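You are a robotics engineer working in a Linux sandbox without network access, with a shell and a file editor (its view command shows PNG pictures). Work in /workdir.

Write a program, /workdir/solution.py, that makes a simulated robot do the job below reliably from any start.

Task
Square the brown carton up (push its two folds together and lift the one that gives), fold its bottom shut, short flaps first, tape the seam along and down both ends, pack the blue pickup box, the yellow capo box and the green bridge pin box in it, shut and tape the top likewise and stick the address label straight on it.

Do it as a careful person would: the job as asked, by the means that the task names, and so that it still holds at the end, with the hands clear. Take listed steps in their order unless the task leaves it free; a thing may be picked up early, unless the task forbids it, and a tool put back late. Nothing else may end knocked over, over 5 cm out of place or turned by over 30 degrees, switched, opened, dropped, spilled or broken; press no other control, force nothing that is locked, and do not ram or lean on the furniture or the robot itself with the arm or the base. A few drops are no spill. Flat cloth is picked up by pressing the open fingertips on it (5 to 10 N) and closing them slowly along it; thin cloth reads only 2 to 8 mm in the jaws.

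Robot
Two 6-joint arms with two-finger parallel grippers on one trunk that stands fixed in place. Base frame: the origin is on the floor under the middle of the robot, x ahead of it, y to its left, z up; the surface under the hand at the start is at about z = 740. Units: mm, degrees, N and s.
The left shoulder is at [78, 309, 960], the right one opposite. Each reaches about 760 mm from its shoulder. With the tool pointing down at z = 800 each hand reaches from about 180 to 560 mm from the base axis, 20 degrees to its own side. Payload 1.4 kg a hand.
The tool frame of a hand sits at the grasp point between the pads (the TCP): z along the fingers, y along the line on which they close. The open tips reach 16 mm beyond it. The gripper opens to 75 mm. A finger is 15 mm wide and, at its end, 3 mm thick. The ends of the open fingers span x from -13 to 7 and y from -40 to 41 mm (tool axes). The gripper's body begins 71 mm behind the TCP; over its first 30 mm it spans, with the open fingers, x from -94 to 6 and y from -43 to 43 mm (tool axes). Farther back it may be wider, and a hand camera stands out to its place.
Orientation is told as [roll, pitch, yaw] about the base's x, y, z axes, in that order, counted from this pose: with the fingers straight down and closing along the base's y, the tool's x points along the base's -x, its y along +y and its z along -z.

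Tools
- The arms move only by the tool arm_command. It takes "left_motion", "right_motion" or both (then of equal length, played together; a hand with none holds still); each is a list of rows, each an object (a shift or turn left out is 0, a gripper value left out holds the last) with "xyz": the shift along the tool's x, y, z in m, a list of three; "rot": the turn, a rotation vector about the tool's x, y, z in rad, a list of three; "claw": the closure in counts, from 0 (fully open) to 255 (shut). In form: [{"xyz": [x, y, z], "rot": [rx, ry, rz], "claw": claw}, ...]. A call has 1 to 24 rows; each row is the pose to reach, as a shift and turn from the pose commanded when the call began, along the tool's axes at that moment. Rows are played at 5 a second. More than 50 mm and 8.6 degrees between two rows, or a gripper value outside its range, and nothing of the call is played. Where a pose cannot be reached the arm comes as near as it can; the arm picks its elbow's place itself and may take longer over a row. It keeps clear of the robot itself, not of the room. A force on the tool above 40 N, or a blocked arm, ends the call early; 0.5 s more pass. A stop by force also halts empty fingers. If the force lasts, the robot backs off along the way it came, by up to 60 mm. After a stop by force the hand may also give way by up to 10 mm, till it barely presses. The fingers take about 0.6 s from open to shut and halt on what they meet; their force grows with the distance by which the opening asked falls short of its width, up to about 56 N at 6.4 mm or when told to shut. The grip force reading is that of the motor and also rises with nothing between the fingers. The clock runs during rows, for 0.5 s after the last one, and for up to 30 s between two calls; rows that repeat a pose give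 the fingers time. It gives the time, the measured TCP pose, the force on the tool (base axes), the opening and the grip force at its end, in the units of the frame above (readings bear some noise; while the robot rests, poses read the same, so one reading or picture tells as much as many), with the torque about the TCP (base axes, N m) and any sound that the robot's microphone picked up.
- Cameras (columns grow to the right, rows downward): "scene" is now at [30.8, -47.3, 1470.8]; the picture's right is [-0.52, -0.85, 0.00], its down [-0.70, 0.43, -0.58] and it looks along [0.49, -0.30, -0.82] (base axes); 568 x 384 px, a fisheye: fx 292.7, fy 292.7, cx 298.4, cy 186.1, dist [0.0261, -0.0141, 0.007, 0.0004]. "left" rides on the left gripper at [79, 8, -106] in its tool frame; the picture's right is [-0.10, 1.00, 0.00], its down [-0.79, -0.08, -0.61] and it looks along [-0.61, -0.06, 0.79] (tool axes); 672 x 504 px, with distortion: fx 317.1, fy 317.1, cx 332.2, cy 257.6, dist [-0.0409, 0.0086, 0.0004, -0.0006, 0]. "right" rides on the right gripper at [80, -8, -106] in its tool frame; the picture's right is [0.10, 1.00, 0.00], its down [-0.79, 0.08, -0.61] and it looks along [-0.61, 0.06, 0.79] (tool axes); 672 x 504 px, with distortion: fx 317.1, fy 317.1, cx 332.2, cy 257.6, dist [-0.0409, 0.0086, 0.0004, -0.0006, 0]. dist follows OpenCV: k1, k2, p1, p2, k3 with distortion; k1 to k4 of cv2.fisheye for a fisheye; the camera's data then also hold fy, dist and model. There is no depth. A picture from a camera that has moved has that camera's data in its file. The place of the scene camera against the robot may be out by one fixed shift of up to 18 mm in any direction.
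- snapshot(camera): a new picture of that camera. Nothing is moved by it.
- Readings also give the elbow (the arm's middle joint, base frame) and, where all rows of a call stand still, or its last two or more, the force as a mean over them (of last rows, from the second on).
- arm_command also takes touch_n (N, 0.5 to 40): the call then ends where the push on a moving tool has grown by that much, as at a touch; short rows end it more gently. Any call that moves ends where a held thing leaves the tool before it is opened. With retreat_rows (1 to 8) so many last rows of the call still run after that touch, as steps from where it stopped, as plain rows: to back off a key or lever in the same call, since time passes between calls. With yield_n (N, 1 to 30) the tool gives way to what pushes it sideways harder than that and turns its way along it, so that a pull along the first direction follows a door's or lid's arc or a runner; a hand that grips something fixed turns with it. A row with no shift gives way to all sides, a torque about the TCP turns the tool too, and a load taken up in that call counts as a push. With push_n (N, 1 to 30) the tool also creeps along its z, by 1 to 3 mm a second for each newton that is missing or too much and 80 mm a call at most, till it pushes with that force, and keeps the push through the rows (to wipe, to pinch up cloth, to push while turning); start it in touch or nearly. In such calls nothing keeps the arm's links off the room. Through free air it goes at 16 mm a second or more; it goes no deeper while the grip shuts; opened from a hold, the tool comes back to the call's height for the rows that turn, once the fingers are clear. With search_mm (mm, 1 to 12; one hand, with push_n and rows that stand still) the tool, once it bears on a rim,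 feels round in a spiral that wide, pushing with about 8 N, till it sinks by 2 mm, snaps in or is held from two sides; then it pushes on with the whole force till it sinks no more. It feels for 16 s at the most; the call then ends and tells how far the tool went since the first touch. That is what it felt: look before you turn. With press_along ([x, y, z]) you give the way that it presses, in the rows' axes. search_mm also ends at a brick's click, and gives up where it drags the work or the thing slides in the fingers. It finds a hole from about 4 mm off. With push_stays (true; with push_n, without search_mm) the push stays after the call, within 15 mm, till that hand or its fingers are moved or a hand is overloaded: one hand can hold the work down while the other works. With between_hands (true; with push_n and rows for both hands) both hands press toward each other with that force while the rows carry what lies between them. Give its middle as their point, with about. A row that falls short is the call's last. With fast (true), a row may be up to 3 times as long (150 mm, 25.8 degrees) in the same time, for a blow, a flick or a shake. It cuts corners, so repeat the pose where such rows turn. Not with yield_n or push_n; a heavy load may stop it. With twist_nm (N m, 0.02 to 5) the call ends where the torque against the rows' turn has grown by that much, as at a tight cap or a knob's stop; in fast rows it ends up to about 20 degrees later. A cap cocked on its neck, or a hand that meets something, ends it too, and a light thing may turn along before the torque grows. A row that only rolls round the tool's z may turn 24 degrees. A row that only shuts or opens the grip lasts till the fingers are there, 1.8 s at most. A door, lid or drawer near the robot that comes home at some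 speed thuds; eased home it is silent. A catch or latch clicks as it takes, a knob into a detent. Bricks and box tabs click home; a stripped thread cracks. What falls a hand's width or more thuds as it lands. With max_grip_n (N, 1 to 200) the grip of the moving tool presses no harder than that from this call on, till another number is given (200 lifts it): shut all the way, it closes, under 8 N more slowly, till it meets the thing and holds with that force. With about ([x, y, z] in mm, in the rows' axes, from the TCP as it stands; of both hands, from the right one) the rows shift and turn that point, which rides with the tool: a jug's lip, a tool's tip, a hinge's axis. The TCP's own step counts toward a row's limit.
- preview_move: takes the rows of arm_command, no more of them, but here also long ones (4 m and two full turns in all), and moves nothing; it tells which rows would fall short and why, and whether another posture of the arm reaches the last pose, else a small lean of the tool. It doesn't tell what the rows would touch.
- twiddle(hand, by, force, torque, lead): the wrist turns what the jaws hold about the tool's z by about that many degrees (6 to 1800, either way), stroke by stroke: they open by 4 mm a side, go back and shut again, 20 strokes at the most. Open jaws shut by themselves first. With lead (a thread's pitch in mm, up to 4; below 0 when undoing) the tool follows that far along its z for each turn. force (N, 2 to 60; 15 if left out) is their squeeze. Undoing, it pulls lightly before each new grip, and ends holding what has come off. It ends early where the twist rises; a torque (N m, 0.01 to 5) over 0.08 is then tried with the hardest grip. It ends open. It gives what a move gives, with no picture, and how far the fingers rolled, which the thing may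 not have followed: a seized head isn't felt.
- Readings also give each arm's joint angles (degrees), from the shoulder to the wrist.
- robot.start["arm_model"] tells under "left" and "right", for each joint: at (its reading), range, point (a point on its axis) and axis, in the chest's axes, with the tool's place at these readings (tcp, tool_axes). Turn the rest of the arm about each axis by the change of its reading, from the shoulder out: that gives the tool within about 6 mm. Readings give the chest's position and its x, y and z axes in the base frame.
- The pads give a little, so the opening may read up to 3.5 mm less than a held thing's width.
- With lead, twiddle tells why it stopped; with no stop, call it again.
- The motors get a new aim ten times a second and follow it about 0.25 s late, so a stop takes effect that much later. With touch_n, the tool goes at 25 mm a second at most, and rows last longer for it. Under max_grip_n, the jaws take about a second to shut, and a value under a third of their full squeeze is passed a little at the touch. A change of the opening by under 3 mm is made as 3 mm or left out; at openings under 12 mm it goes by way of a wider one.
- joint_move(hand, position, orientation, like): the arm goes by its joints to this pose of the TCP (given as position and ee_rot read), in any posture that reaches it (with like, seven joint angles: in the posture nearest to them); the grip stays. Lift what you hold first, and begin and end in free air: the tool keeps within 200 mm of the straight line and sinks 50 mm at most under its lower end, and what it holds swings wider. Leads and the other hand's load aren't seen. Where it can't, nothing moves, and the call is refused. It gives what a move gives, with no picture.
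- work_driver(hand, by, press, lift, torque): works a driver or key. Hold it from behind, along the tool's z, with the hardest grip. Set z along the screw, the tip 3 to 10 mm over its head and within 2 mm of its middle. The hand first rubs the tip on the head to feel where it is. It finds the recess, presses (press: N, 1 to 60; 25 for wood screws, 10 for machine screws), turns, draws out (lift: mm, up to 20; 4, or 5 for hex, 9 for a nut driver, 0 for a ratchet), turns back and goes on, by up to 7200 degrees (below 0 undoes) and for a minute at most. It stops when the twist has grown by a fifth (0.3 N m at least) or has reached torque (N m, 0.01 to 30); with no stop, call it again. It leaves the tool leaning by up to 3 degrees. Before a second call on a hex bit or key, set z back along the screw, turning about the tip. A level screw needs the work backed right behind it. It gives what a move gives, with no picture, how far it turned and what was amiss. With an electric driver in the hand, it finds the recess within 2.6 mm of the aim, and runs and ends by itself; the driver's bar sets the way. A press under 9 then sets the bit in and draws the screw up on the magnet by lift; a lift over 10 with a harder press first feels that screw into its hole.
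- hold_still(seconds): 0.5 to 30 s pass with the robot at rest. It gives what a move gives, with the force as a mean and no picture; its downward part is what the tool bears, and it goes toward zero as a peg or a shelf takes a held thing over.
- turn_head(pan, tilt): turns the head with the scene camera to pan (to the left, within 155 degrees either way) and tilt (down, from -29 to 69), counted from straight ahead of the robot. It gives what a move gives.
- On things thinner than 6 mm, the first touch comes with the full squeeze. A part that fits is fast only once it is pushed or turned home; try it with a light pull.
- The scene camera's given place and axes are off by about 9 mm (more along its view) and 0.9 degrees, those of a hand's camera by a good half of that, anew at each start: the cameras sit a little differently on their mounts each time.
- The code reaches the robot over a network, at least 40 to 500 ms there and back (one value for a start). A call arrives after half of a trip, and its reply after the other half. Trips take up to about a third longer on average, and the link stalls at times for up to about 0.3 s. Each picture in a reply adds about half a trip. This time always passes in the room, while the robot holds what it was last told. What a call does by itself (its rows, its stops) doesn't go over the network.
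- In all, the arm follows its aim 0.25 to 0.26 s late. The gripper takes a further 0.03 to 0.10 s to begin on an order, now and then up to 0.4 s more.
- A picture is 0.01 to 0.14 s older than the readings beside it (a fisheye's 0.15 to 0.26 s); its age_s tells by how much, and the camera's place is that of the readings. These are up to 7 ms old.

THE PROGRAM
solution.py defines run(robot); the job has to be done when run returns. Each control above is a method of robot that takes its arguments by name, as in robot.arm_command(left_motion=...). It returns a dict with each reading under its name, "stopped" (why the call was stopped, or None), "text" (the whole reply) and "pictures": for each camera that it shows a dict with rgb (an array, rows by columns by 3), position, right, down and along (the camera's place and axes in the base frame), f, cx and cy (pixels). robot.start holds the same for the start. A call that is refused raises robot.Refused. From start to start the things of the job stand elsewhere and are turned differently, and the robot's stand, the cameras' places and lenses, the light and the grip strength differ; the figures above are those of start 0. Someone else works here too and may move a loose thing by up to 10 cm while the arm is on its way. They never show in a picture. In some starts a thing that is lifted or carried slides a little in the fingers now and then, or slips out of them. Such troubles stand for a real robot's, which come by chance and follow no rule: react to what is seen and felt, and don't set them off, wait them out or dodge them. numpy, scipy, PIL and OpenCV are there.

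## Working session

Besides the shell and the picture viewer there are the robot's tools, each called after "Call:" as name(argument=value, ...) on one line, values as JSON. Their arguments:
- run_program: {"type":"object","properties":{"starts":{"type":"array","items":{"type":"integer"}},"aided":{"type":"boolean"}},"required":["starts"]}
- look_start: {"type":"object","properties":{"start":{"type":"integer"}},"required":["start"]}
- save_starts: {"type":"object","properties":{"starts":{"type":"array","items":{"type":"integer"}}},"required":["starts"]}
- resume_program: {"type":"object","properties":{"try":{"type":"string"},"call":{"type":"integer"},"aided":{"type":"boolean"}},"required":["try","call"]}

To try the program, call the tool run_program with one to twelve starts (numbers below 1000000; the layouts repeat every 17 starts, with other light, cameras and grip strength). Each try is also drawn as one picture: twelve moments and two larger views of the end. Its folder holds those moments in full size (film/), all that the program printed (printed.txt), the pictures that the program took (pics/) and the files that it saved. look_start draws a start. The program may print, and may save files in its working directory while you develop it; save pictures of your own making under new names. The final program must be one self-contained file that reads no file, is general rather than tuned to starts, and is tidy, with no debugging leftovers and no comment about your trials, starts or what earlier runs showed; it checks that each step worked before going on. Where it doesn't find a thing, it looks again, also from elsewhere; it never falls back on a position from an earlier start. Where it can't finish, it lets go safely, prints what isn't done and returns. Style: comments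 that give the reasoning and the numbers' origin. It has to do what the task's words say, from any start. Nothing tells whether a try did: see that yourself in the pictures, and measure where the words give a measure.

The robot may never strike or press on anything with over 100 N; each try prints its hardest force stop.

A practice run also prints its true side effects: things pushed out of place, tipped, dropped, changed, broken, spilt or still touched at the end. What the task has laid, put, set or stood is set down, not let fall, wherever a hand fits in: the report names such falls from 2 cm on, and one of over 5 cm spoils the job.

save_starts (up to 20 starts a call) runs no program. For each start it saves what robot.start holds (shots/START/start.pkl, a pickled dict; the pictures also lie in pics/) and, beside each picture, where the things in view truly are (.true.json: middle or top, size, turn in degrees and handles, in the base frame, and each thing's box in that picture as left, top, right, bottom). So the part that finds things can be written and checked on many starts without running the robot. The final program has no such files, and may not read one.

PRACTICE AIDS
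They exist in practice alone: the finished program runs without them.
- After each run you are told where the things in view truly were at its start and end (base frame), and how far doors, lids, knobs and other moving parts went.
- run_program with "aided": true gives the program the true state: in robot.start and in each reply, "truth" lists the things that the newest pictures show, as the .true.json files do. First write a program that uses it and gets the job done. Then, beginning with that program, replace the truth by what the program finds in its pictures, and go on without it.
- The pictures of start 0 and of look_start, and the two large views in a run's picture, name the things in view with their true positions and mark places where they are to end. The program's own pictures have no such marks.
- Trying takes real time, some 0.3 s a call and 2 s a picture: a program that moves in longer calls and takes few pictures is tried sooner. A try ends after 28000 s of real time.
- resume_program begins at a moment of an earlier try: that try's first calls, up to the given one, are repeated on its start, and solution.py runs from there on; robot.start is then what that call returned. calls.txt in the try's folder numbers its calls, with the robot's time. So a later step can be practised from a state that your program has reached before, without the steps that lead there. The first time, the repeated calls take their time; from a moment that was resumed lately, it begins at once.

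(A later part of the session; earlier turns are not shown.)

```bash
cd /workdir; ls; wc -l src/*.py dev/*.py
```

```text
dev
pics
runs
shots
solution.py
src
start0
tmp
  323 src/a_core.py
  213 src/b_view.py
  143 src/c_plan.py
   83 src/d_carton.py
   41 src/d_gun.py
  416 src/e_job.py
    7 dev/b.py
   11 dev/crop.py
  112 dev/devlib.py
   16 dev/dry.py
   21 dev/kin.py
  196 dev/lib0.py
  199 dev/lib1.py
    7 dev/mk.py
   13 dev/mont.py
   34 dev/off.py
 1835 total
```

```bash
cd /workdir; cat src/a_core.py
```

```text
import itertools
import pickle  #dev

import cv2
import numpy as np
from scipy.optimize import least_squares
from scipy.spatial.transform import Rotation

X, Y, Z = np.eye(3)
NONE = np.zeros(3)
TABLE = 740.0


class Trouble(Exception):
    """A step did not come off, and going on would do harm."""


# ---------------------------------------------------------------- geometry

def unit(v):
    return np.asarray(v, float) / np.linalg.norm(v)


def cosd(a):
    return np.cos(np.radians(a))


def sind(a):
    return np.sin(np.radians(a))


def atan2d(y, x):
    return np.degrees(np.arctan2(y, x))


def wrap(a, period=360):
    return (a + period / 2) % period - period / 2


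def rot_x(a):
    c, s = cosd(a), sind(a)
    return np.array([[1, 0, 0], [0, c, -s], [0, s, c]])


def rot_y(a):
    c, s = cosd(a), sind(a)
    return np.array([[c, 0, s], [0, 1, 0], [-s, 0, c]])


def rot_z(a):
    c, s = cosd(a), sind(a)
    return np.array([[c, -s, 0], [s, c, 0], [0, 0, 1]])


def turn(vector):
    """The rotation about a vector by its length in degrees."""
    return cv2.Rodrigues(np.radians(np.asarray(vector, float)))[0]


def turn_of(R):
    return np.degrees(Rotation.from_matrix(R).as_rotvec())


def rpy(roll, pitch, yaw):
    """Tool axes for the robot's roll, pitch and yaw (all 0: fingers down)."""
    return rot_z(yaw) @ rot_y(pitch) @ rot_x(roll) @ np.diag([-1.0, 1.0, -1.0])


def axes(z, x):
    """Axes with this z, and with x as near the given one as can be."""
    z = unit(z)
    x = unit(x - z * (z @ x))
    return np.column_stack([x, np.cross(z, x), z])


def cross_matrix(v):
    return np.cross(np.eye(3), v[..., None, :])


# -------------------------------------------------------------------- arms

# Lengths in mm, from robot.start["arm_model"] and matched to the pose readings.
UPPER_ARM, FOREARM, WRIST_LINK = 264.0, np.array([245.0, 0, 60]), 74.0
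WRIST_TO_TCP = np.array([44.0, 0, 166.3])           # in tool axes
TOOL_IN_WRIST = np.array([[0, 0, 1.0], [0, 1, 0], [-1, 0, 0]])
JOINT_LOW = np.array([-148, -88, 2, -88, 2, -118.0])
JOINT_HIGH = np.array([173, 118, 175, 88, 178, 118.0])
# The joints are springs (N m/rad: torque read over lag) with dry friction, which leaves
# each of them short of its aim by this many degrees.
JOINT_SPRING = np.array([80, 80, 80, 10, 10, 10.0])
JOINT_STICK = np.array([0.2, 0.62, 0.56, 0.42, 0.48, 0.36])
MOST_LEAD = 125.0   # an arm that is about 150 mm short of its command counts as blocked
TIP = 16.0          # the fingertips reach so far beyond the TCP
OPEN = 75.0


class Pose:
    """A place of the tool, with what it is to exert there: a force (N) and a moment (N m)."""

    def __init__(self, p, R, force=NONE, moment=NONE):
        self.p, self.R = np.array(p, float), R
        self.force, self.moment = np.array(force, float), np.array(moment, float)

    def shifted(self, by):
        return Pose(self.p + by, self.R, self.force, self.moment)

    def pushing(self, force, at=None):
        """The same place with one more force, which acts at the given point."""
        lever = NONE if at is None else (at - self.p) / 1000
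        return Pose(self.p, self.R, self.force + force, self.moment + np.cross(lever, force))

    def toward(self, other, t):
        R = self.R @ turn(t * turn_of(self.R.T @ other.R))
        return Pose(self.p + t * (other.p - self.p), R, self.force + t * (other.force - self.force),
                    self.moment + t * (other.moment - self.moment))

    def apart(self, other):
        return np.linalg.norm(other.p - self.p), np.linalg.norm(turn_of(self.R.T @ other.R))


def tip_at(point, R):
    return Pose(point - TIP * R[:, 2], R)


class Arm:
    """One arm: its geometry, its errors as calibrated, and what it was last told."""

    def __init__(self, name):
        self.name, self.side = name, 1 if name == "right" else -1
        self.base = np.array([60.0, -300 * self.side, 960])
        self.offset, self.shift = np.zeros(6), np.zeros(3)      # true = read + these
        self.camera = None                  # the hand camera's place and axes in the tool frame
        self.q = self.width = None          # joints and opening as read
        self.told = None                    # the commanded pose, from which the rows count
        self.goal = None                    # where the tool is meant to be, truly
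        self.heading, self.trim = np.zeros(6), np.zeros(6)

    def chain(self, q):
        """Points on the six joint axes, the axes, and the tool's pose, for ideal joints."""
        R = rot_z(self.side * q[0])
        points, along = [self.base, self.base + 20 * R[:, 0]], [self.side * Z, R[:, 1]]
        for angle, link in ((q[1], UPPER_ARM * Z), (q[2] - 90, FOREARM), (q[3], WRIST_LINK * X)):
            R = R @ rot_y(angle)
            points.append(points[-1] + R @ link)
            along.append(R[:, 1])
        along[-1] = -self.side * R[:, 2]
        R = R @ rot_z(-self.side * (q[4] - 90))
        points.append(points[-1])
        along.append(self.side * R[:, 0])
        R = R @ rot_x(self.side * q[5]) @ TOOL_IN_WRIST
        return np.array(points), np.array(along), Pose(points[-1] + R @ WRIST_TO_TCP, R)

    def solve(self, p, R):
        """Ideal joints for a pose, elbow up; far outside the limits where it is out of reach."""
        wrist = p - R @ WRIST_TO_TCP - self.base
        yaw = atan2d(wrist[1], wrist[0])
        M = rot_z(-yaw) @ R @ TOOL_IN_WRIST.T
        swing, dip = np.degrees(np.arcsin(np.clip(M[1, 0], -1, 1))), atan2d(-M[2, 0], M[0, 0])
        M = rot_z(-swing) @ rot_y(-dip) @ M
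        out = np.hypot(wrist[0], wrist[1]) - 20 - WRIST_LINK * cosd(dip)
        up = wrist[2] + WRIST_LINK * sind(dip)
        span = np.hypot(out, up)
        cosine = (UPPER_ARM ** 2 + span ** 2 - FOREARM @ FOREARM) / (2 * UPPER_ARM * span)
        if abs(cosine) > 1:
            return JOINT_HIGH + 30 + 100 * (abs(cosine) - 1)
        shoulder = 90 - atan2d(up, out) - np.degrees(np.arccos(cosine))
        forearm = atan2d(FOREARM[2], FOREARM[0]) - atan2d(up - UPPER_ARM * cosd(shoulder),
                                                          out - UPPER_ARM * sind(shoulder))
        return np.array([self.side * yaw, shoulder, forearm - shoulder + 90, dip - forearm,
                         90 - self.side * swing, self.side * atan2d(M[2, 1], M[1, 1])])

    def pose_at(self, q):
        """The tool's true pose where the joints read q."""
        return self.chain(q + self.offset)[2].shifted(self.shift)

    def joints_for(self, pose):
        """What the joints read when the tool is truly at this pose."""
        return self.solve(pose.p - self.shift, pose.R) - self.offset

    @property
    def pose(self):
        return self.pose_at(self.q)

    def jacobian(self, q):
        points, along, tool = self.chain(q)
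        return np.hstack([np.cross(along, (tool.p - points) / 1000), along]).T

    def wind_up(self, pose, q):
        """How far the joints must be told beyond q for their springs to exert the pose's load."""
        if not (pose.force.any() or pose.moment.any()):
            return np.zeros(6)
        return np.degrees(self.jacobian(q).T @ np.r_[pose.force, pose.moment] / JOINT_SPRING)

    def force_at(self, point):
        """The force that the tool exerts at a point, from how far the joints lag behind their command."""
        lag = self.solve(self.told.p, self.told.R) - self.q - JOINT_STICK * self.heading - self.trim
        per_newton = np.column_stack([self.wind_up(self.pose.pushing(axis, point), self.q) for axis in np.eye(3)])
        return np.linalg.lstsq(per_newton / JOINT_STICK[:, None], lag / JOINT_STICK, rcond=None)[0]

    def room(self, pose):
        """Degrees left to the nearest joint limit, at the pose and at the command for it."""
        q = self.joints_for(pose)
        both = np.array([q, q + self.wind_up(pose, q)])
        return min((both - JOINT_LOW).min(), (JOINT_HIGH - both).min())

    def command_for(self, pose):
        """The pose to command so that the tool comes to this one, with its load and friction."""
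        q = self.joints_for(pose)
        step = q - self.joints_for(self.goal)
        self.heading = np.clip(self.heading + step / 0.15, -1, 1)
        self.goal = pose
        wound = self.wind_up(pose, q)
        lead = 1000 * np.linalg.norm(self.jacobian(q)[:3] @ np.radians(wound))
        q = q + wound * min(1, MOST_LEAD / max(lead, 1)) + JOINT_STICK * self.heading + self.trim
        return self.chain(np.clip(q, JOINT_LOW + 0.3, JOINT_HIGH - 0.3))[2]

    def line(self, poses, speed, spin=35.0):
        """Rows from the present goal straight through the poses, at so many mm and degrees a second."""
        rows, last = [], self.goal
        for pose in poses:
            mm, degrees = last.apart(pose)
            newtons = np.linalg.norm(pose.force - last.force)
            n = int(np.ceil(max(5 * mm / speed, 5 * degrees / spin, newtons / 2.5, 1e-6)))
            rows += [last.toward(pose, (i + 1) / n) for i in range(n)]
            last = pose
        return rows

    def swing(self, first, last, step=38.0, angle=7.0):
        """Rows from one pose to another with all joints turning evenly."""
        a, b = self.joints_for(first), self.joints_for(last)
        probe = [self.pose_at(a + (b - a) * t) for t in np.linspace(0, 1, 9)]
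        gaps = np.array([p.apart(q) for p, q in zip(probe, probe[1:])]).max(0)
        n = int(np.ceil(8 * max(gaps[0] / step, gaps[1] / angle, 1e-6)))
        rows = []
        for t in np.arange(1, n + 1) / n:
            at, load = self.pose_at(a + (b - a) * t), first.toward(last, t)
            rows.append(Pose(at.p, at.R, load.force, load.moment))
        return rows


def claw(width):
    return int(np.clip(round(255 * (1 - width / OPEN)), 0, 255))


class Body:
    """The robot, moved in true poses."""

    def __init__(self, robot):
        self.robot = robot
        self.left, self.right = self.arms = Arm("left"), Arm("right")
        self.head = (NONE, np.eye(3))       # the scene camera's error, in its own axes
        self.take(robot.start)
        self.start_afresh()

    def take(self, reply):
        self.reply = reply
        for arm in self.arms:
            read = Pose(reply[arm.name + "_position"], rpy(*reply[arm.name + "_ee_rot"]))
            arm.q, arm.width = arm.solve(read.p, read.R), reply[arm.name + "_grip_width"]

    def start_afresh(self):
        """At the start and after any stop, both arms count their rows from where they are read."""
        for arm in self.arms:
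            arm.told, arm.goal = arm.chain(arm.q)[2], arm.pose
            arm.heading, arm.trim = np.zeros(6), np.zeros(6)

    def play(self, paths, widths=None, **options):
        """Plays a list of poses for each arm, together. Tells whether they ran to their end."""
        count = max(len(path) for path in paths.values())
        for arm, path in paths.items():
            if min(arm.room(pose) for pose in path) < -2:
                DEV.note('dry', 'unreachable', [(i, len(path), p.p, arm.joints_for(p).round()) for i, p in enumerate(path) if arm.room(p) < -2][::3])  #dev
                raise Trouble(f"the {arm.name} arm cannot reach")
        last, rows = {arm: arm.told for arm in paths}, []
        for i in range(count):
            row = {arm: arm.command_for(path[min(i, len(path) - 1)]) for arm, path in paths.items()}
            gaps = np.array([last[arm].apart(row[arm]) for arm in paths]).max(0)
            n = int(max(gaps[0] / 48, gaps[1] / 8.3)) + 1       # a row may be 50 mm and 8.6 degrees
            rows += [{arm: last[arm].toward(row[arm], (k + 1) / n) for arm in paths} for k in range(n)]
            last = row
        for first in range(0, len(rows), 24):
            motions = {}
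            for arm in paths:
                poses, old = [row[arm] for row in rows[first:first + 24]], arm.told
                grip = {"claw": claw(widths[arm])} if widths and arm in widths else {}
                motions[arm.name + "_motion"] = [
                    {"xyz": (old.R.T @ (pose.p - old.p) / 1000).tolist(),
                     "rot": np.radians(turn_of(old.R.T @ pose.R)).tolist(), **grip} for pose in poses]
                arm.told = poses[-1]
            self.take(self.robot.arm_command(**motions, **options))
            DEV.moved(self, paths)  #dev
            if self.reply["stopped"] or "out of reach" in self.reply["text"]:
                self.start_afresh()
                return False
        return True

    def move(self, goals, speed=150.0, spin=35.0, widths=None, **options):
        """Moves arms in straight lines, each to a pose or through a list of them."""
        paths = {arm: arm.line(goal if isinstance(goal, list) else [goal], speed, spin)
                 for arm, goal in goals.items()}
        return self.play(paths, widths, **options)

    def settle(self, *arms, within=1.2):
        """Takes out what the joints still lack of their goals; for tools that touch nothing."""
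        for _ in range(4):
            off = [arm for arm in arms if max(np.array(arm.pose.apart(arm.goal)) * [1, 2]) > within]
            if not off:
                break
            for arm in off:
                error = arm.joints_for(arm.goal) - arm.q
                worth = abs(error) > 0.08
                # A joint that overshot has to cross its whole friction band first.
                arm.trim += worth * error * np.where(error * arm.heading > 0, 1.0, 0.4)
                arm.heading = np.where(worth, np.sign(error), arm.heading)
            self.play({arm: [arm.goal] * 2 for arm in off})

    def grip(self, widths, **options):
        self.play({arm: [arm.goal] * 4 for arm in widths}, widths, **options)

    def look(self, camera):
        picture = self.robot.snapshot(camera=camera)
        DEV.looked(self, camera, picture)  #dev
        return View(picture["pictures"][camera], self, camera)
```

```bash
cd /workdir; cat src/b_view.py src/c_plan.py
```

```text
# ----------------------------------------------------------------- cameras

def finger_points(width, side):
    """Corners of one finger in the tool frame: a wedge from its thin end to its root."""
    return np.array([[x, side * (width / 2 + y), z]
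                     for z, xs, ys in ((TIP, (-8, 7), (0, 3)), (-62, (-80, 7), (0, 33)))
                     for x in xs for y in ys])


PALM = np.array(list(itertools.product((-94, 10), (-48, 48), (-95, -62))), float)


class View:
    """A picture with the true place of its camera."""

    def __init__(self, picture, body, camera):
        self.rgb, self.name, self.body = picture["rgb"], camera, body
        self.K = np.array([[picture["f"], 0, picture["cx"]], [0, picture["fy"], picture["cy"]], [0, 0, 1]])
        self.dist, self.fisheye = np.array(picture["dist"], float), picture["model"] == "fisheye"
        u, _, v = np.linalg.svd(np.column_stack([picture["right"], picture["down"], picture["along"]]))
        self.given = Pose(picture["position"], u @ v)
        self.arm = {"left": body.left, "right": body.right}.get(camera)
        if self.arm:
            self.q, self.width = self.arm.q, self.arm.width
            if self.arm.camera is None:
                tool = self.arm.chain(self.q)[2]
                self.arm.camera = (tool.R.T @ (self.given.p - tool.p), tool.R.T @ self.given.R)
        self.place()

    def place(self, play=np.zeros(6)):
        """Works out the camera's pose from the calibration; play is this picture's own error."""
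        if self.arm:
            carrier, (p, R) = self.arm.pose_at(self.q + play), self.arm.camera
        else:
            carrier, (p, R) = Pose(self.given.p + 3 * play[:3], self.given.R @ turn(play[3:] / 4)), self.body.head
        self.p, self.R = carrier.p + carrier.R @ p, carrier.R @ R

    def rays(self, pixels):
        """Unit directions of pixels, in the camera's axes."""
        undistort = cv2.fisheye.undistortPoints if self.fisheye else cv2.undistortPoints
        flat = undistort(np.array(pixels, float).reshape(-1, 1, 2), self.K, self.dist)[:, 0]
        rays = np.column_stack([flat, np.ones(len(flat))])
        return rays / np.linalg.norm(rays, axis=1, keepdims=True)

    def lens(self, v):
        """Pixels of points given in the camera's axes."""
        k = self.dist
        if self.fisheye:
            r = np.hypot(v[..., 0], v[..., 1]) + 1e-9
            a = np.arctan2(r, v[..., 2])
            s = a * (1 + k[0] * a ** 2 + k[1] * a ** 4 + k[2] * a ** 6 + k[3] * a ** 8) / r
            x, y = v[..., 0] * s, v[..., 1] * s
        else:
            depth = np.maximum(v[..., 2], 0.3 * np.linalg.norm(v, axis=-1))
            a, b = v[..., 0] / depth, v[..., 1] / depth
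            r = a * a + b * b
            s = 1 + k[0] * r + k[1] * r ** 2 + k[4] * r ** 3
            x = a * s + 2 * k[2] * a * b + k[3] * (r + 2 * a * a)
            y = b * s + k[2] * (r + 2 * b * b) + 2 * k[3] * a * b
        return np.stack([self.K[0, 0] * x + self.K[0, 2], self.K[1, 1] * y + self.K[1, 2]], -1)

    def pixels(self, points):
        return self.lens((points - self.p) @ self.R)

    def clear(self):
        """Mask of the pixels that the camera's own hand leaves free."""
        mask = np.full(self.rgb.shape[:2], 255, np.uint8)
        if self.arm:
            p, R = self.arm.camera
            for part in (PALM, finger_points(self.width, 1), finger_points(self.width, -1)):
                hull = cv2.convexHull(self.lens((part - p) @ R).astype(np.int32))
                cv2.fillConvexPoly(mask, hull, 0)
            mask = cv2.erode(mask, np.ones((21, 21), np.uint8))
        return mask


# ------------------------------------------------------------- calibration
# The hands are up to 6 degrees and 2 cm from where they are read. Nearly all of that is fixed for
# a start: a zero error in each joint, a shift of each arm, and the seats of the cameras. These are
# the values that make the same spots of the room agree in pictures from many postures.

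def common_spots(views):
    """Spots seen in three or more pictures: each sighting's picture, spot and ray."""
    sift, found = cv2.SIFT_create(2500, contrastThreshold=0.015, enable_precise_upscale=True), []
    for view in views:
        keys, marks = sift.detectAndCompute(cv2.cvtColor(view.rgb, cv2.COLOR_RGB2GRAY), view.clear())
        pixels = np.round([key.pt for key in keys], 2)
        found.append((pixels, view.rays(pixels), np.sqrt(marks / marks.sum(1, keepdims=True))))
    parent = {}

    def root(a):
        while parent.setdefault(a, a) != a:
            a = parent[a]
        return a

    for i, j in itertools.combinations(range(len(views)), 2):
        (pix_a, ray_a, mark_a), (pix_b, ray_b, mark_b) = found[i], found[j]
        if not (views[i].arm or views[j].arm):
            continue
        alike = mark_a @ mark_b.T
        a, b = np.arange(len(alike)), alike.argmax(1)
        best, mutual = alike[a, b], alike.argmax(0)[b] == a
        alike[a, b] = 0
        normal = np.cross(ray_a @ views[i].R.T, views[j].p - views[i].p)
        miss = abs((normal * (ray_b[b] @ views[j].R.T)).sum(1)) / np.linalg.norm(normal, axis=1)
        # Lowe's ratio of 0.8, and rays that meet within what the uncalibrated arms allow.
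        keep = mutual & (1 - best < 0.64 * (1 - alike.max(1))) & (miss < 0.25)
        a, b = a[keep], b[keep]
        if len(a) < 15:
            continue
        agree = cv2.findEssentialMat(ray_a[a, :2] / ray_a[a, 2:], ray_b[b, :2] / ray_b[b, 2:], np.eye(3),
                                     cv2.RANSAC, 0.995, 1.2 / 317, maxIters=300)[1]
        if agree is not None and agree.sum() >= 15:
            for m, n in zip(a[agree[:, 0] > 0], b[agree[:, 0] > 0]):
                parent[root((i, *pix_a[m]))] = root((j, *pix_b[n]))
    groups = {}
    for sighting in parent:
        groups.setdefault(root(sighting), []).append(sighting)
    groups = [g for g in groups.values() if len({s[0] for s in g}) == len(g) >= 3]
    if len(groups) < 100:
        raise Trouble("the cameras see too little to calibrate the arms")
    picture = np.array([s[0] for g in groups for s in g])
    spot = np.array([k for k, g in enumerate(groups) for _ in g])
    rays = np.array([views[s[0]].rays(s[1:])[0] for g in groups for s in g])
    return picture, spot, rays


def calibrate(body, views):
    """Bundle adjustment of the arms' and cameras' errors. Returns the spots and their miss in pixels."""
    picture, spot, rays = common_spots(views)
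    n, m = len(views), spot.max() + 1
    seats = [arm.camera for arm in body.arms]
    # Expected sizes: joint zeros, arm shift, camera seat (mm, degrees); scene camera; play per picture.
    spread = np.r_[[.4, .4, .4, 3, 3, 3, 10, 10, 10, 3, 3, 3, .35, .35, .35] * 2,
                   [9, 9, 9, .6, .6, .6], [.1, .1, .1, .2, .2, .2] * n]

    def cameras(x):
        for arm, (p, R), e in zip(body.arms, seats, x[:30].reshape(2, 15)):
            arm.offset, arm.shift, arm.camera = e[:6], e[6:9], (p + e[9:12], R @ turn(e[12:]))
        body.head = (x[30:33], turn(x[33:36]))
        for view, play in zip(views, x[36:].reshape(n, 6)):
            view.place(play)
        return np.array([view.p for view in views]), np.array([view.R for view in views])

    def total(index, size, values):
        out = np.zeros((size,) + values.shape[1:])
        np.add.at(out, index, values)
        return out

    x = np.zeros(len(spread))
    P, R = cameras(x)
    across = np.stack([np.cross(rays, Y), np.cross(rays, np.cross(rays, Y))], 1)
    across *= 317 / np.linalg.norm(across, axis=2, keepdims=True)       # a miss then counts in pixels
    way = np.einsum("nij,nj->ni", R[picture], rays)
    guess = P[picture] + way * np.clip((TABLE + 40 - P[picture, 2]) / np.minimum(way[:, 2], -.1), 100, 900)[:, None]
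    off_ray = 1.01 * np.eye(3) - way[:, :, None] * way[:, None]
    spots = np.linalg.solve(total(spot, m, off_ray), total(spot, m, off_ray @ guess[..., None]))[..., 0]
    for scale in (30, 20, 10, 5, 3, 2, 1, 1, .7, .7, .7, .7):           # ever less is forgiven
        chain = np.zeros((n, 6, len(x)))
        for k in range(42):     # the pictures' own errors don't interact, so six trials serve them all
            step = np.zeros(len(x))
            step[k if k < 36 else slice(k, None, 6)] = 1e-2
            P2, R2 = cameras(x + step)
            rate = np.hstack([P2 - P, np.radians(turn_of(R2 @ R.transpose(0, 2, 1)))]) / 1e-2
            chain[np.arange(n), :, k if k < 36 else k + 6 * np.arange(n)] = rate
        chain = chain.reshape(6 * n, -1)
        v = spots[spot] - P[picture]
        far = np.linalg.norm(v, axis=1)[:, None, None]
        world = across @ R[picture].transpose(0, 2, 1)
        miss = world @ v[..., None] / far
        by_spot = (world - miss * v[:, None] / far) / far
        by_camera = np.concatenate([-by_spot, by_spot @ cross_matrix(v)], 2)
        weight = 2 / (scale ** 2 + (miss ** 2).sum(1, keepdims=True))
        spot_t, camera_t = (weight * by_spot).transpose(0, 2, 1), (weight * by_camera).transpose(0, 2, 1)
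        inverse = np.linalg.inv(total(spot, m, spot_t @ by_spot) + 1e-5 * np.eye(3))
        pull = total(spot, m, spot_t @ miss)
        link = np.zeros((n, 6, m, 3))
        link[picture, :, spot] = camera_t @ by_spot
        linked = np.einsum("cpi,pij->cpj", link.reshape(6 * n, m, 3), inverse).reshape(6 * n, -1)
        link = link.reshape(6 * n, -1)
        normal = -linked @ link.T           # the spots are eliminated (Schur complement)
        for i, block in enumerate(total(picture, n, camera_t @ by_camera)):
            normal[6 * i:6 * i + 6, 6 * i:6 * i + 6] += block
        slope = total(picture, n, camera_t @ miss).ravel() - linked @ pull.ravel()
        step = -np.linalg.solve(chain.T @ normal @ chain + np.diag(spread ** -2), chain.T @ slope + x / spread ** 2)
        x = x + step
        spots = spots - (inverse @ (pull + (link.T @ chain @ step).reshape(m, 3, 1)))[..., 0]
        P, R = cameras(x)
    DEV.note('calib', x[:36].round(2).tolist(), 'play', x[36:].reshape(n, 6).std(0).round(2), m, np.bincount(picture))  #dev
    return spots, np.median(np.linalg.norm(miss, axis=1))


def aimed(eye, target, roll, arm):
    """The pose at which a hand camera at the eye has the target just clear of the fingertips."""
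    R = axes(np.subtract(target, eye), -Z) @ rot_z(roll) @ rot_y(20)
    return Pose(eye - R @ [80, -8 * arm.side, -106], R)


# Eye, target and roll of the pictures for the calibration: all at least 20 cm above the table, toward
# the printed things on it, with the wrists turned every way.
SURVEY = {
    "left": [((230, 330, 1090), (560, 200, 740), 45), ((200, 200, 1000), (600, 60, 760), -10),
             ((250, 250, 1130), (560, 0, 760), -60), ((300, 200, 1060), (520, -150, 760), -20),
             ((300, 100, 1080), (440, 100, 740), -35), ((230, 30, 1080), (560, 20, 740), 25),
             ((260, 100, 1110), (540, -120, 760), 40), ((200, 30, 1020), (620, -120, 780), 75),
             ((220, 120, 980), (640, -100, 800), 10)],
    "right": [((230, -480, 1080), (560, -400, 740), -45), ((200, -330, 1000), (600, -220, 780), 10),
              ((240, -380, 1100), (560, -180, 760), 55), ((300, -280, 1060), (520, 60, 760), 20),
              ((290, -100, 1080), (460, 60, 740), 35), ((220, -80, 1060), (560, -140, 760), -25),
              ((260, -180, 1110), (540, 20, 760), -40), ((200, -100, 1020), (620, -60, 780), -75),
              ((220, -200, 980), (640, -80, 800), -10)]}


# ------------------------------------------------------ keeping clear of things

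class Block:
    """A box-shaped piece of the room."""

    def __init__(self, centre, R, size):
        self.p, self.R, self.half = np.array(centre, float), R, np.array(size, float) / 2

    def at(self, x=0.0, y=0.0, z=0.0):
        return self.p + self.R @ [x, y, z]


ROOM = [Block([600, 0, TABLE - 200], np.eye(3), [2000, 3000, 400]),     # the table's plane
        Block([20, 0, 875], np.eye(3), [170, 700, 70]),                 # the beam that bears the arms
        Block([0, 0, 1000], np.eye(3), [150, 170, 1000])]               # the trunk and the head's mast


def hand_shape(width):
    """Balls (x, y, z, radius) in the tool frame that stand for the fingers, palm, motor and camera."""
    balls = []
    for side in (1, -1):
        end, root = finger_points(width, side).reshape(2, 4, 3)
        for t in (0, 0.15, 0.33, 0.55, 0.78, 1):
            corners = end + t * (root - end)
            balls += [[*p, 0] for p in corners]
            if t > 0.3:
                balls += [[*(corners[0] + corners[2]) / 2, 0], [*(corners[1] + corners[3]) / 2, 0]]
    balls += [[x, y, -82, 14] for x in (-82, -44, -6) for y in (-33, 0, 33)]
    balls += [[-44, 0, z, 34] for z in (-115, -140)] + [[5, 0, -140, 10], [30, 0, -132, 10], [55, 0, -124, 10], [84, 0, -116, 20]]
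    return np.array(balls, float)


class Shape:
    """An arm with its hand at one opening and what it carries (balls in the tool frame)."""

    def __init__(self, arm, width, load=None):
        self.arm, self.balls = arm, hand_shape(width)
        # The fingertips may touch; farther back, more room is wanted, up to 12 mm.
        self.want = np.clip(0.2 * (TIP - self.balls[:, 2]) - 3, -3, 12)
        if load is not None:
            self.balls, self.want = np.vstack([self.balls, load]), np.r_[self.want, np.zeros(len(load))]

    def spheres(self, pose):
        """Middles, radii and wanted room of the balls of the hand, its load, the wrist and the forearm."""
        joints, along, _ = self.arm.chain(self.arm.joints_for(pose))
        elbow, wrist, swivel = joints[2:5] + self.arm.shift
        back = -self.arm.side * along[4]        # the side on which the swivel's motor stands out
        reach = unit(wrist - elbow)
        tube = turn(np.degrees(np.arctan2(FOREARM[2], FOREARM[0])) * along[3]) @ reach
        limb = [[*swivel, 36], [*swivel + 45 * back, 36], [*swivel + 72 * back, 38], [*wrist, 40],
                [*(wrist + swivel) / 2 + 25 * back, 36], [*elbow, 44]]
        limb += [[*wrist - mm * tube, 34] for mm in (45, 90, 135, 180, 225)]
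        limb = np.array(limb)
        return (np.vstack([pose.p + self.balls[:, :3] @ pose.R.T, limb[:, :3]]), np.r_[self.balls[:, 3], limb[:, 3]],
                np.r_[self.want, [12] * len(limb)])


class Obstacles:
    """Blocks to keep clear of, and the other arm: its shape, followed by one or more poses."""

    def __init__(self, blocks, other=None):
        blocks = ROOM + list(blocks)
        self.p, self.R, self.half = (np.array([getattr(b, k) for b in blocks]) for k in ("p", "R", "half"))
        self.other = other and [np.concatenate(part) for part in zip(*map(other[0].spheres, other[1:]))]

    def spare(self, shape, pose):
        """Millimetres of room beyond what is wanted, where it is least."""
        points, radii, want = shape.spheres(pose)
        out = abs((points - self.p[:, None]) @ self.R) - self.half[:, None]
        gap = (np.linalg.norm(np.maximum(out, 0), axis=2) + np.minimum(out.max(2), 0)).min(0)
        if self.other:
            between = np.linalg.norm(points[:, None] - self.other[0], axis=2) - self.other[1]
            gap = np.minimum(gap, between.min(1) - 5)
        return (gap - radii - want).min()


def ease(shape, stations, at_least=-np.inf):
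    """How well an arm does at (pose, obstacles) stations: below 0 it can't, and 1 is ample."""
    worst = min(1.0, min(shape.arm.room(pose) for pose, _ in stations) / 12)
    for pose, obstacles in stations:
        if worst <= at_least:
            break
        # Since the fingertips touch, 3 mm to spare is the most that a working pose can have.
        worst = min(worst, obstacles.spare(shape, pose) / 6 + 0.6)
    return worst


def best_of(options, what):
    """Of (cost, shape, stations, answer) options, the answer whose ease less its cost is greatest."""
    score, best, its_ease = -np.inf, None, -np.inf
    for cost, shape, stations, answer in sorted(options, key=lambda option: option[0]):
        if 1 - cost <= score:
            break
        found = ease(shape, stations, score + cost)
        if found - cost > score:
            score, best, its_ease = found - cost, answer, found
            DEV.best = shape, stations, answer  #dev
    DEV.chose(what, its_ease, score)  #dev
    if its_ease < -0.5:
        raise Trouble(f"no way to {what}")
    return best


def route(shape, obstacles, first, last):
    """Rows for a free way between two poses: the shortest clear one over up to two stops."""
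    arm, chance = shape.arm, np.random.default_rng(0)
    a, b = arm.joints_for(first), arm.joints_for(last)
    ends = [min(obstacles.spare(shape, pose), 14) - 1 for pose in (first, last)]

    def stop(end, t, wide):
        """A posture near one end, or on the way, and higher up."""
        pose = arm.pose_at(a + t * (b - a)) if end is None else end
        lift = chance.uniform(0, 1.5) * Z - chance.uniform(0, 1) * pose.R[:, 2] + chance.normal(0, 0.3, 3)
        q = arm.joints_for(pose.shifted(wide * lift))
        if (q > JOINT_HIGH + 25).all():
            q = arm.joints_for(pose) + chance.normal(0, 12, 6) - [0, 15, 0, 15, 0, 0]
        return np.clip(q + chance.normal(0, wide / 25, 6), JOINT_LOW + 8, JOINT_HIGH - 8)

    ways = [[a, b]]
    for wide in np.repeat([50, 90, 140, 200], 25):
        ways += [[a, stop(None, chance.uniform(0.2, 0.8), wide), b], [a, stop(first, 0, wide), stop(last, 1, wide), b]]
    ways.sort(key=lambda way: np.linalg.norm(np.diff(way, axis=0) * [2, 2, 2, 1, 1, 0.5], axis=1).sum())
    best = (-np.inf, None)
    for way in ways:
        poses = [first] + [Pose(at.p, at.R, last.force, last.moment) for at in map(arm.pose_at, way[1:-1])] + [last]
        rows, worst = [row for p, q in zip(poses, poses[1:]) for row in arm.swing(p, q)], 0.0
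        for row in rows[len(rows) // 2:] + rows[:len(rows) // 2]:
            # Near its ends a way can't have more room than they have.
            want = min(14, *(end + (0.15 - min(end, 0) / 60) * np.linalg.norm(row.p - pose.p)
                             for end, pose in zip(ends, (first, last))))
            worst = min(worst, obstacles.spare(shape, row) - want)
            if worst <= best[0]:
                break
        if worst > best[0]:
            best = (worst, rows)
        if worst == 0:
            break
    DEV.note('route', arm.name, round(best[0], 1), len(best[1]), np.round(ends), [round(obstacles.spare(shape, r)) for r in best[1]] if min(ends) < -6 else '')  #dev
    if best[0] < -22:
        raise Trouble(f"no free way for the {arm.name} arm")
    return best[1]
```

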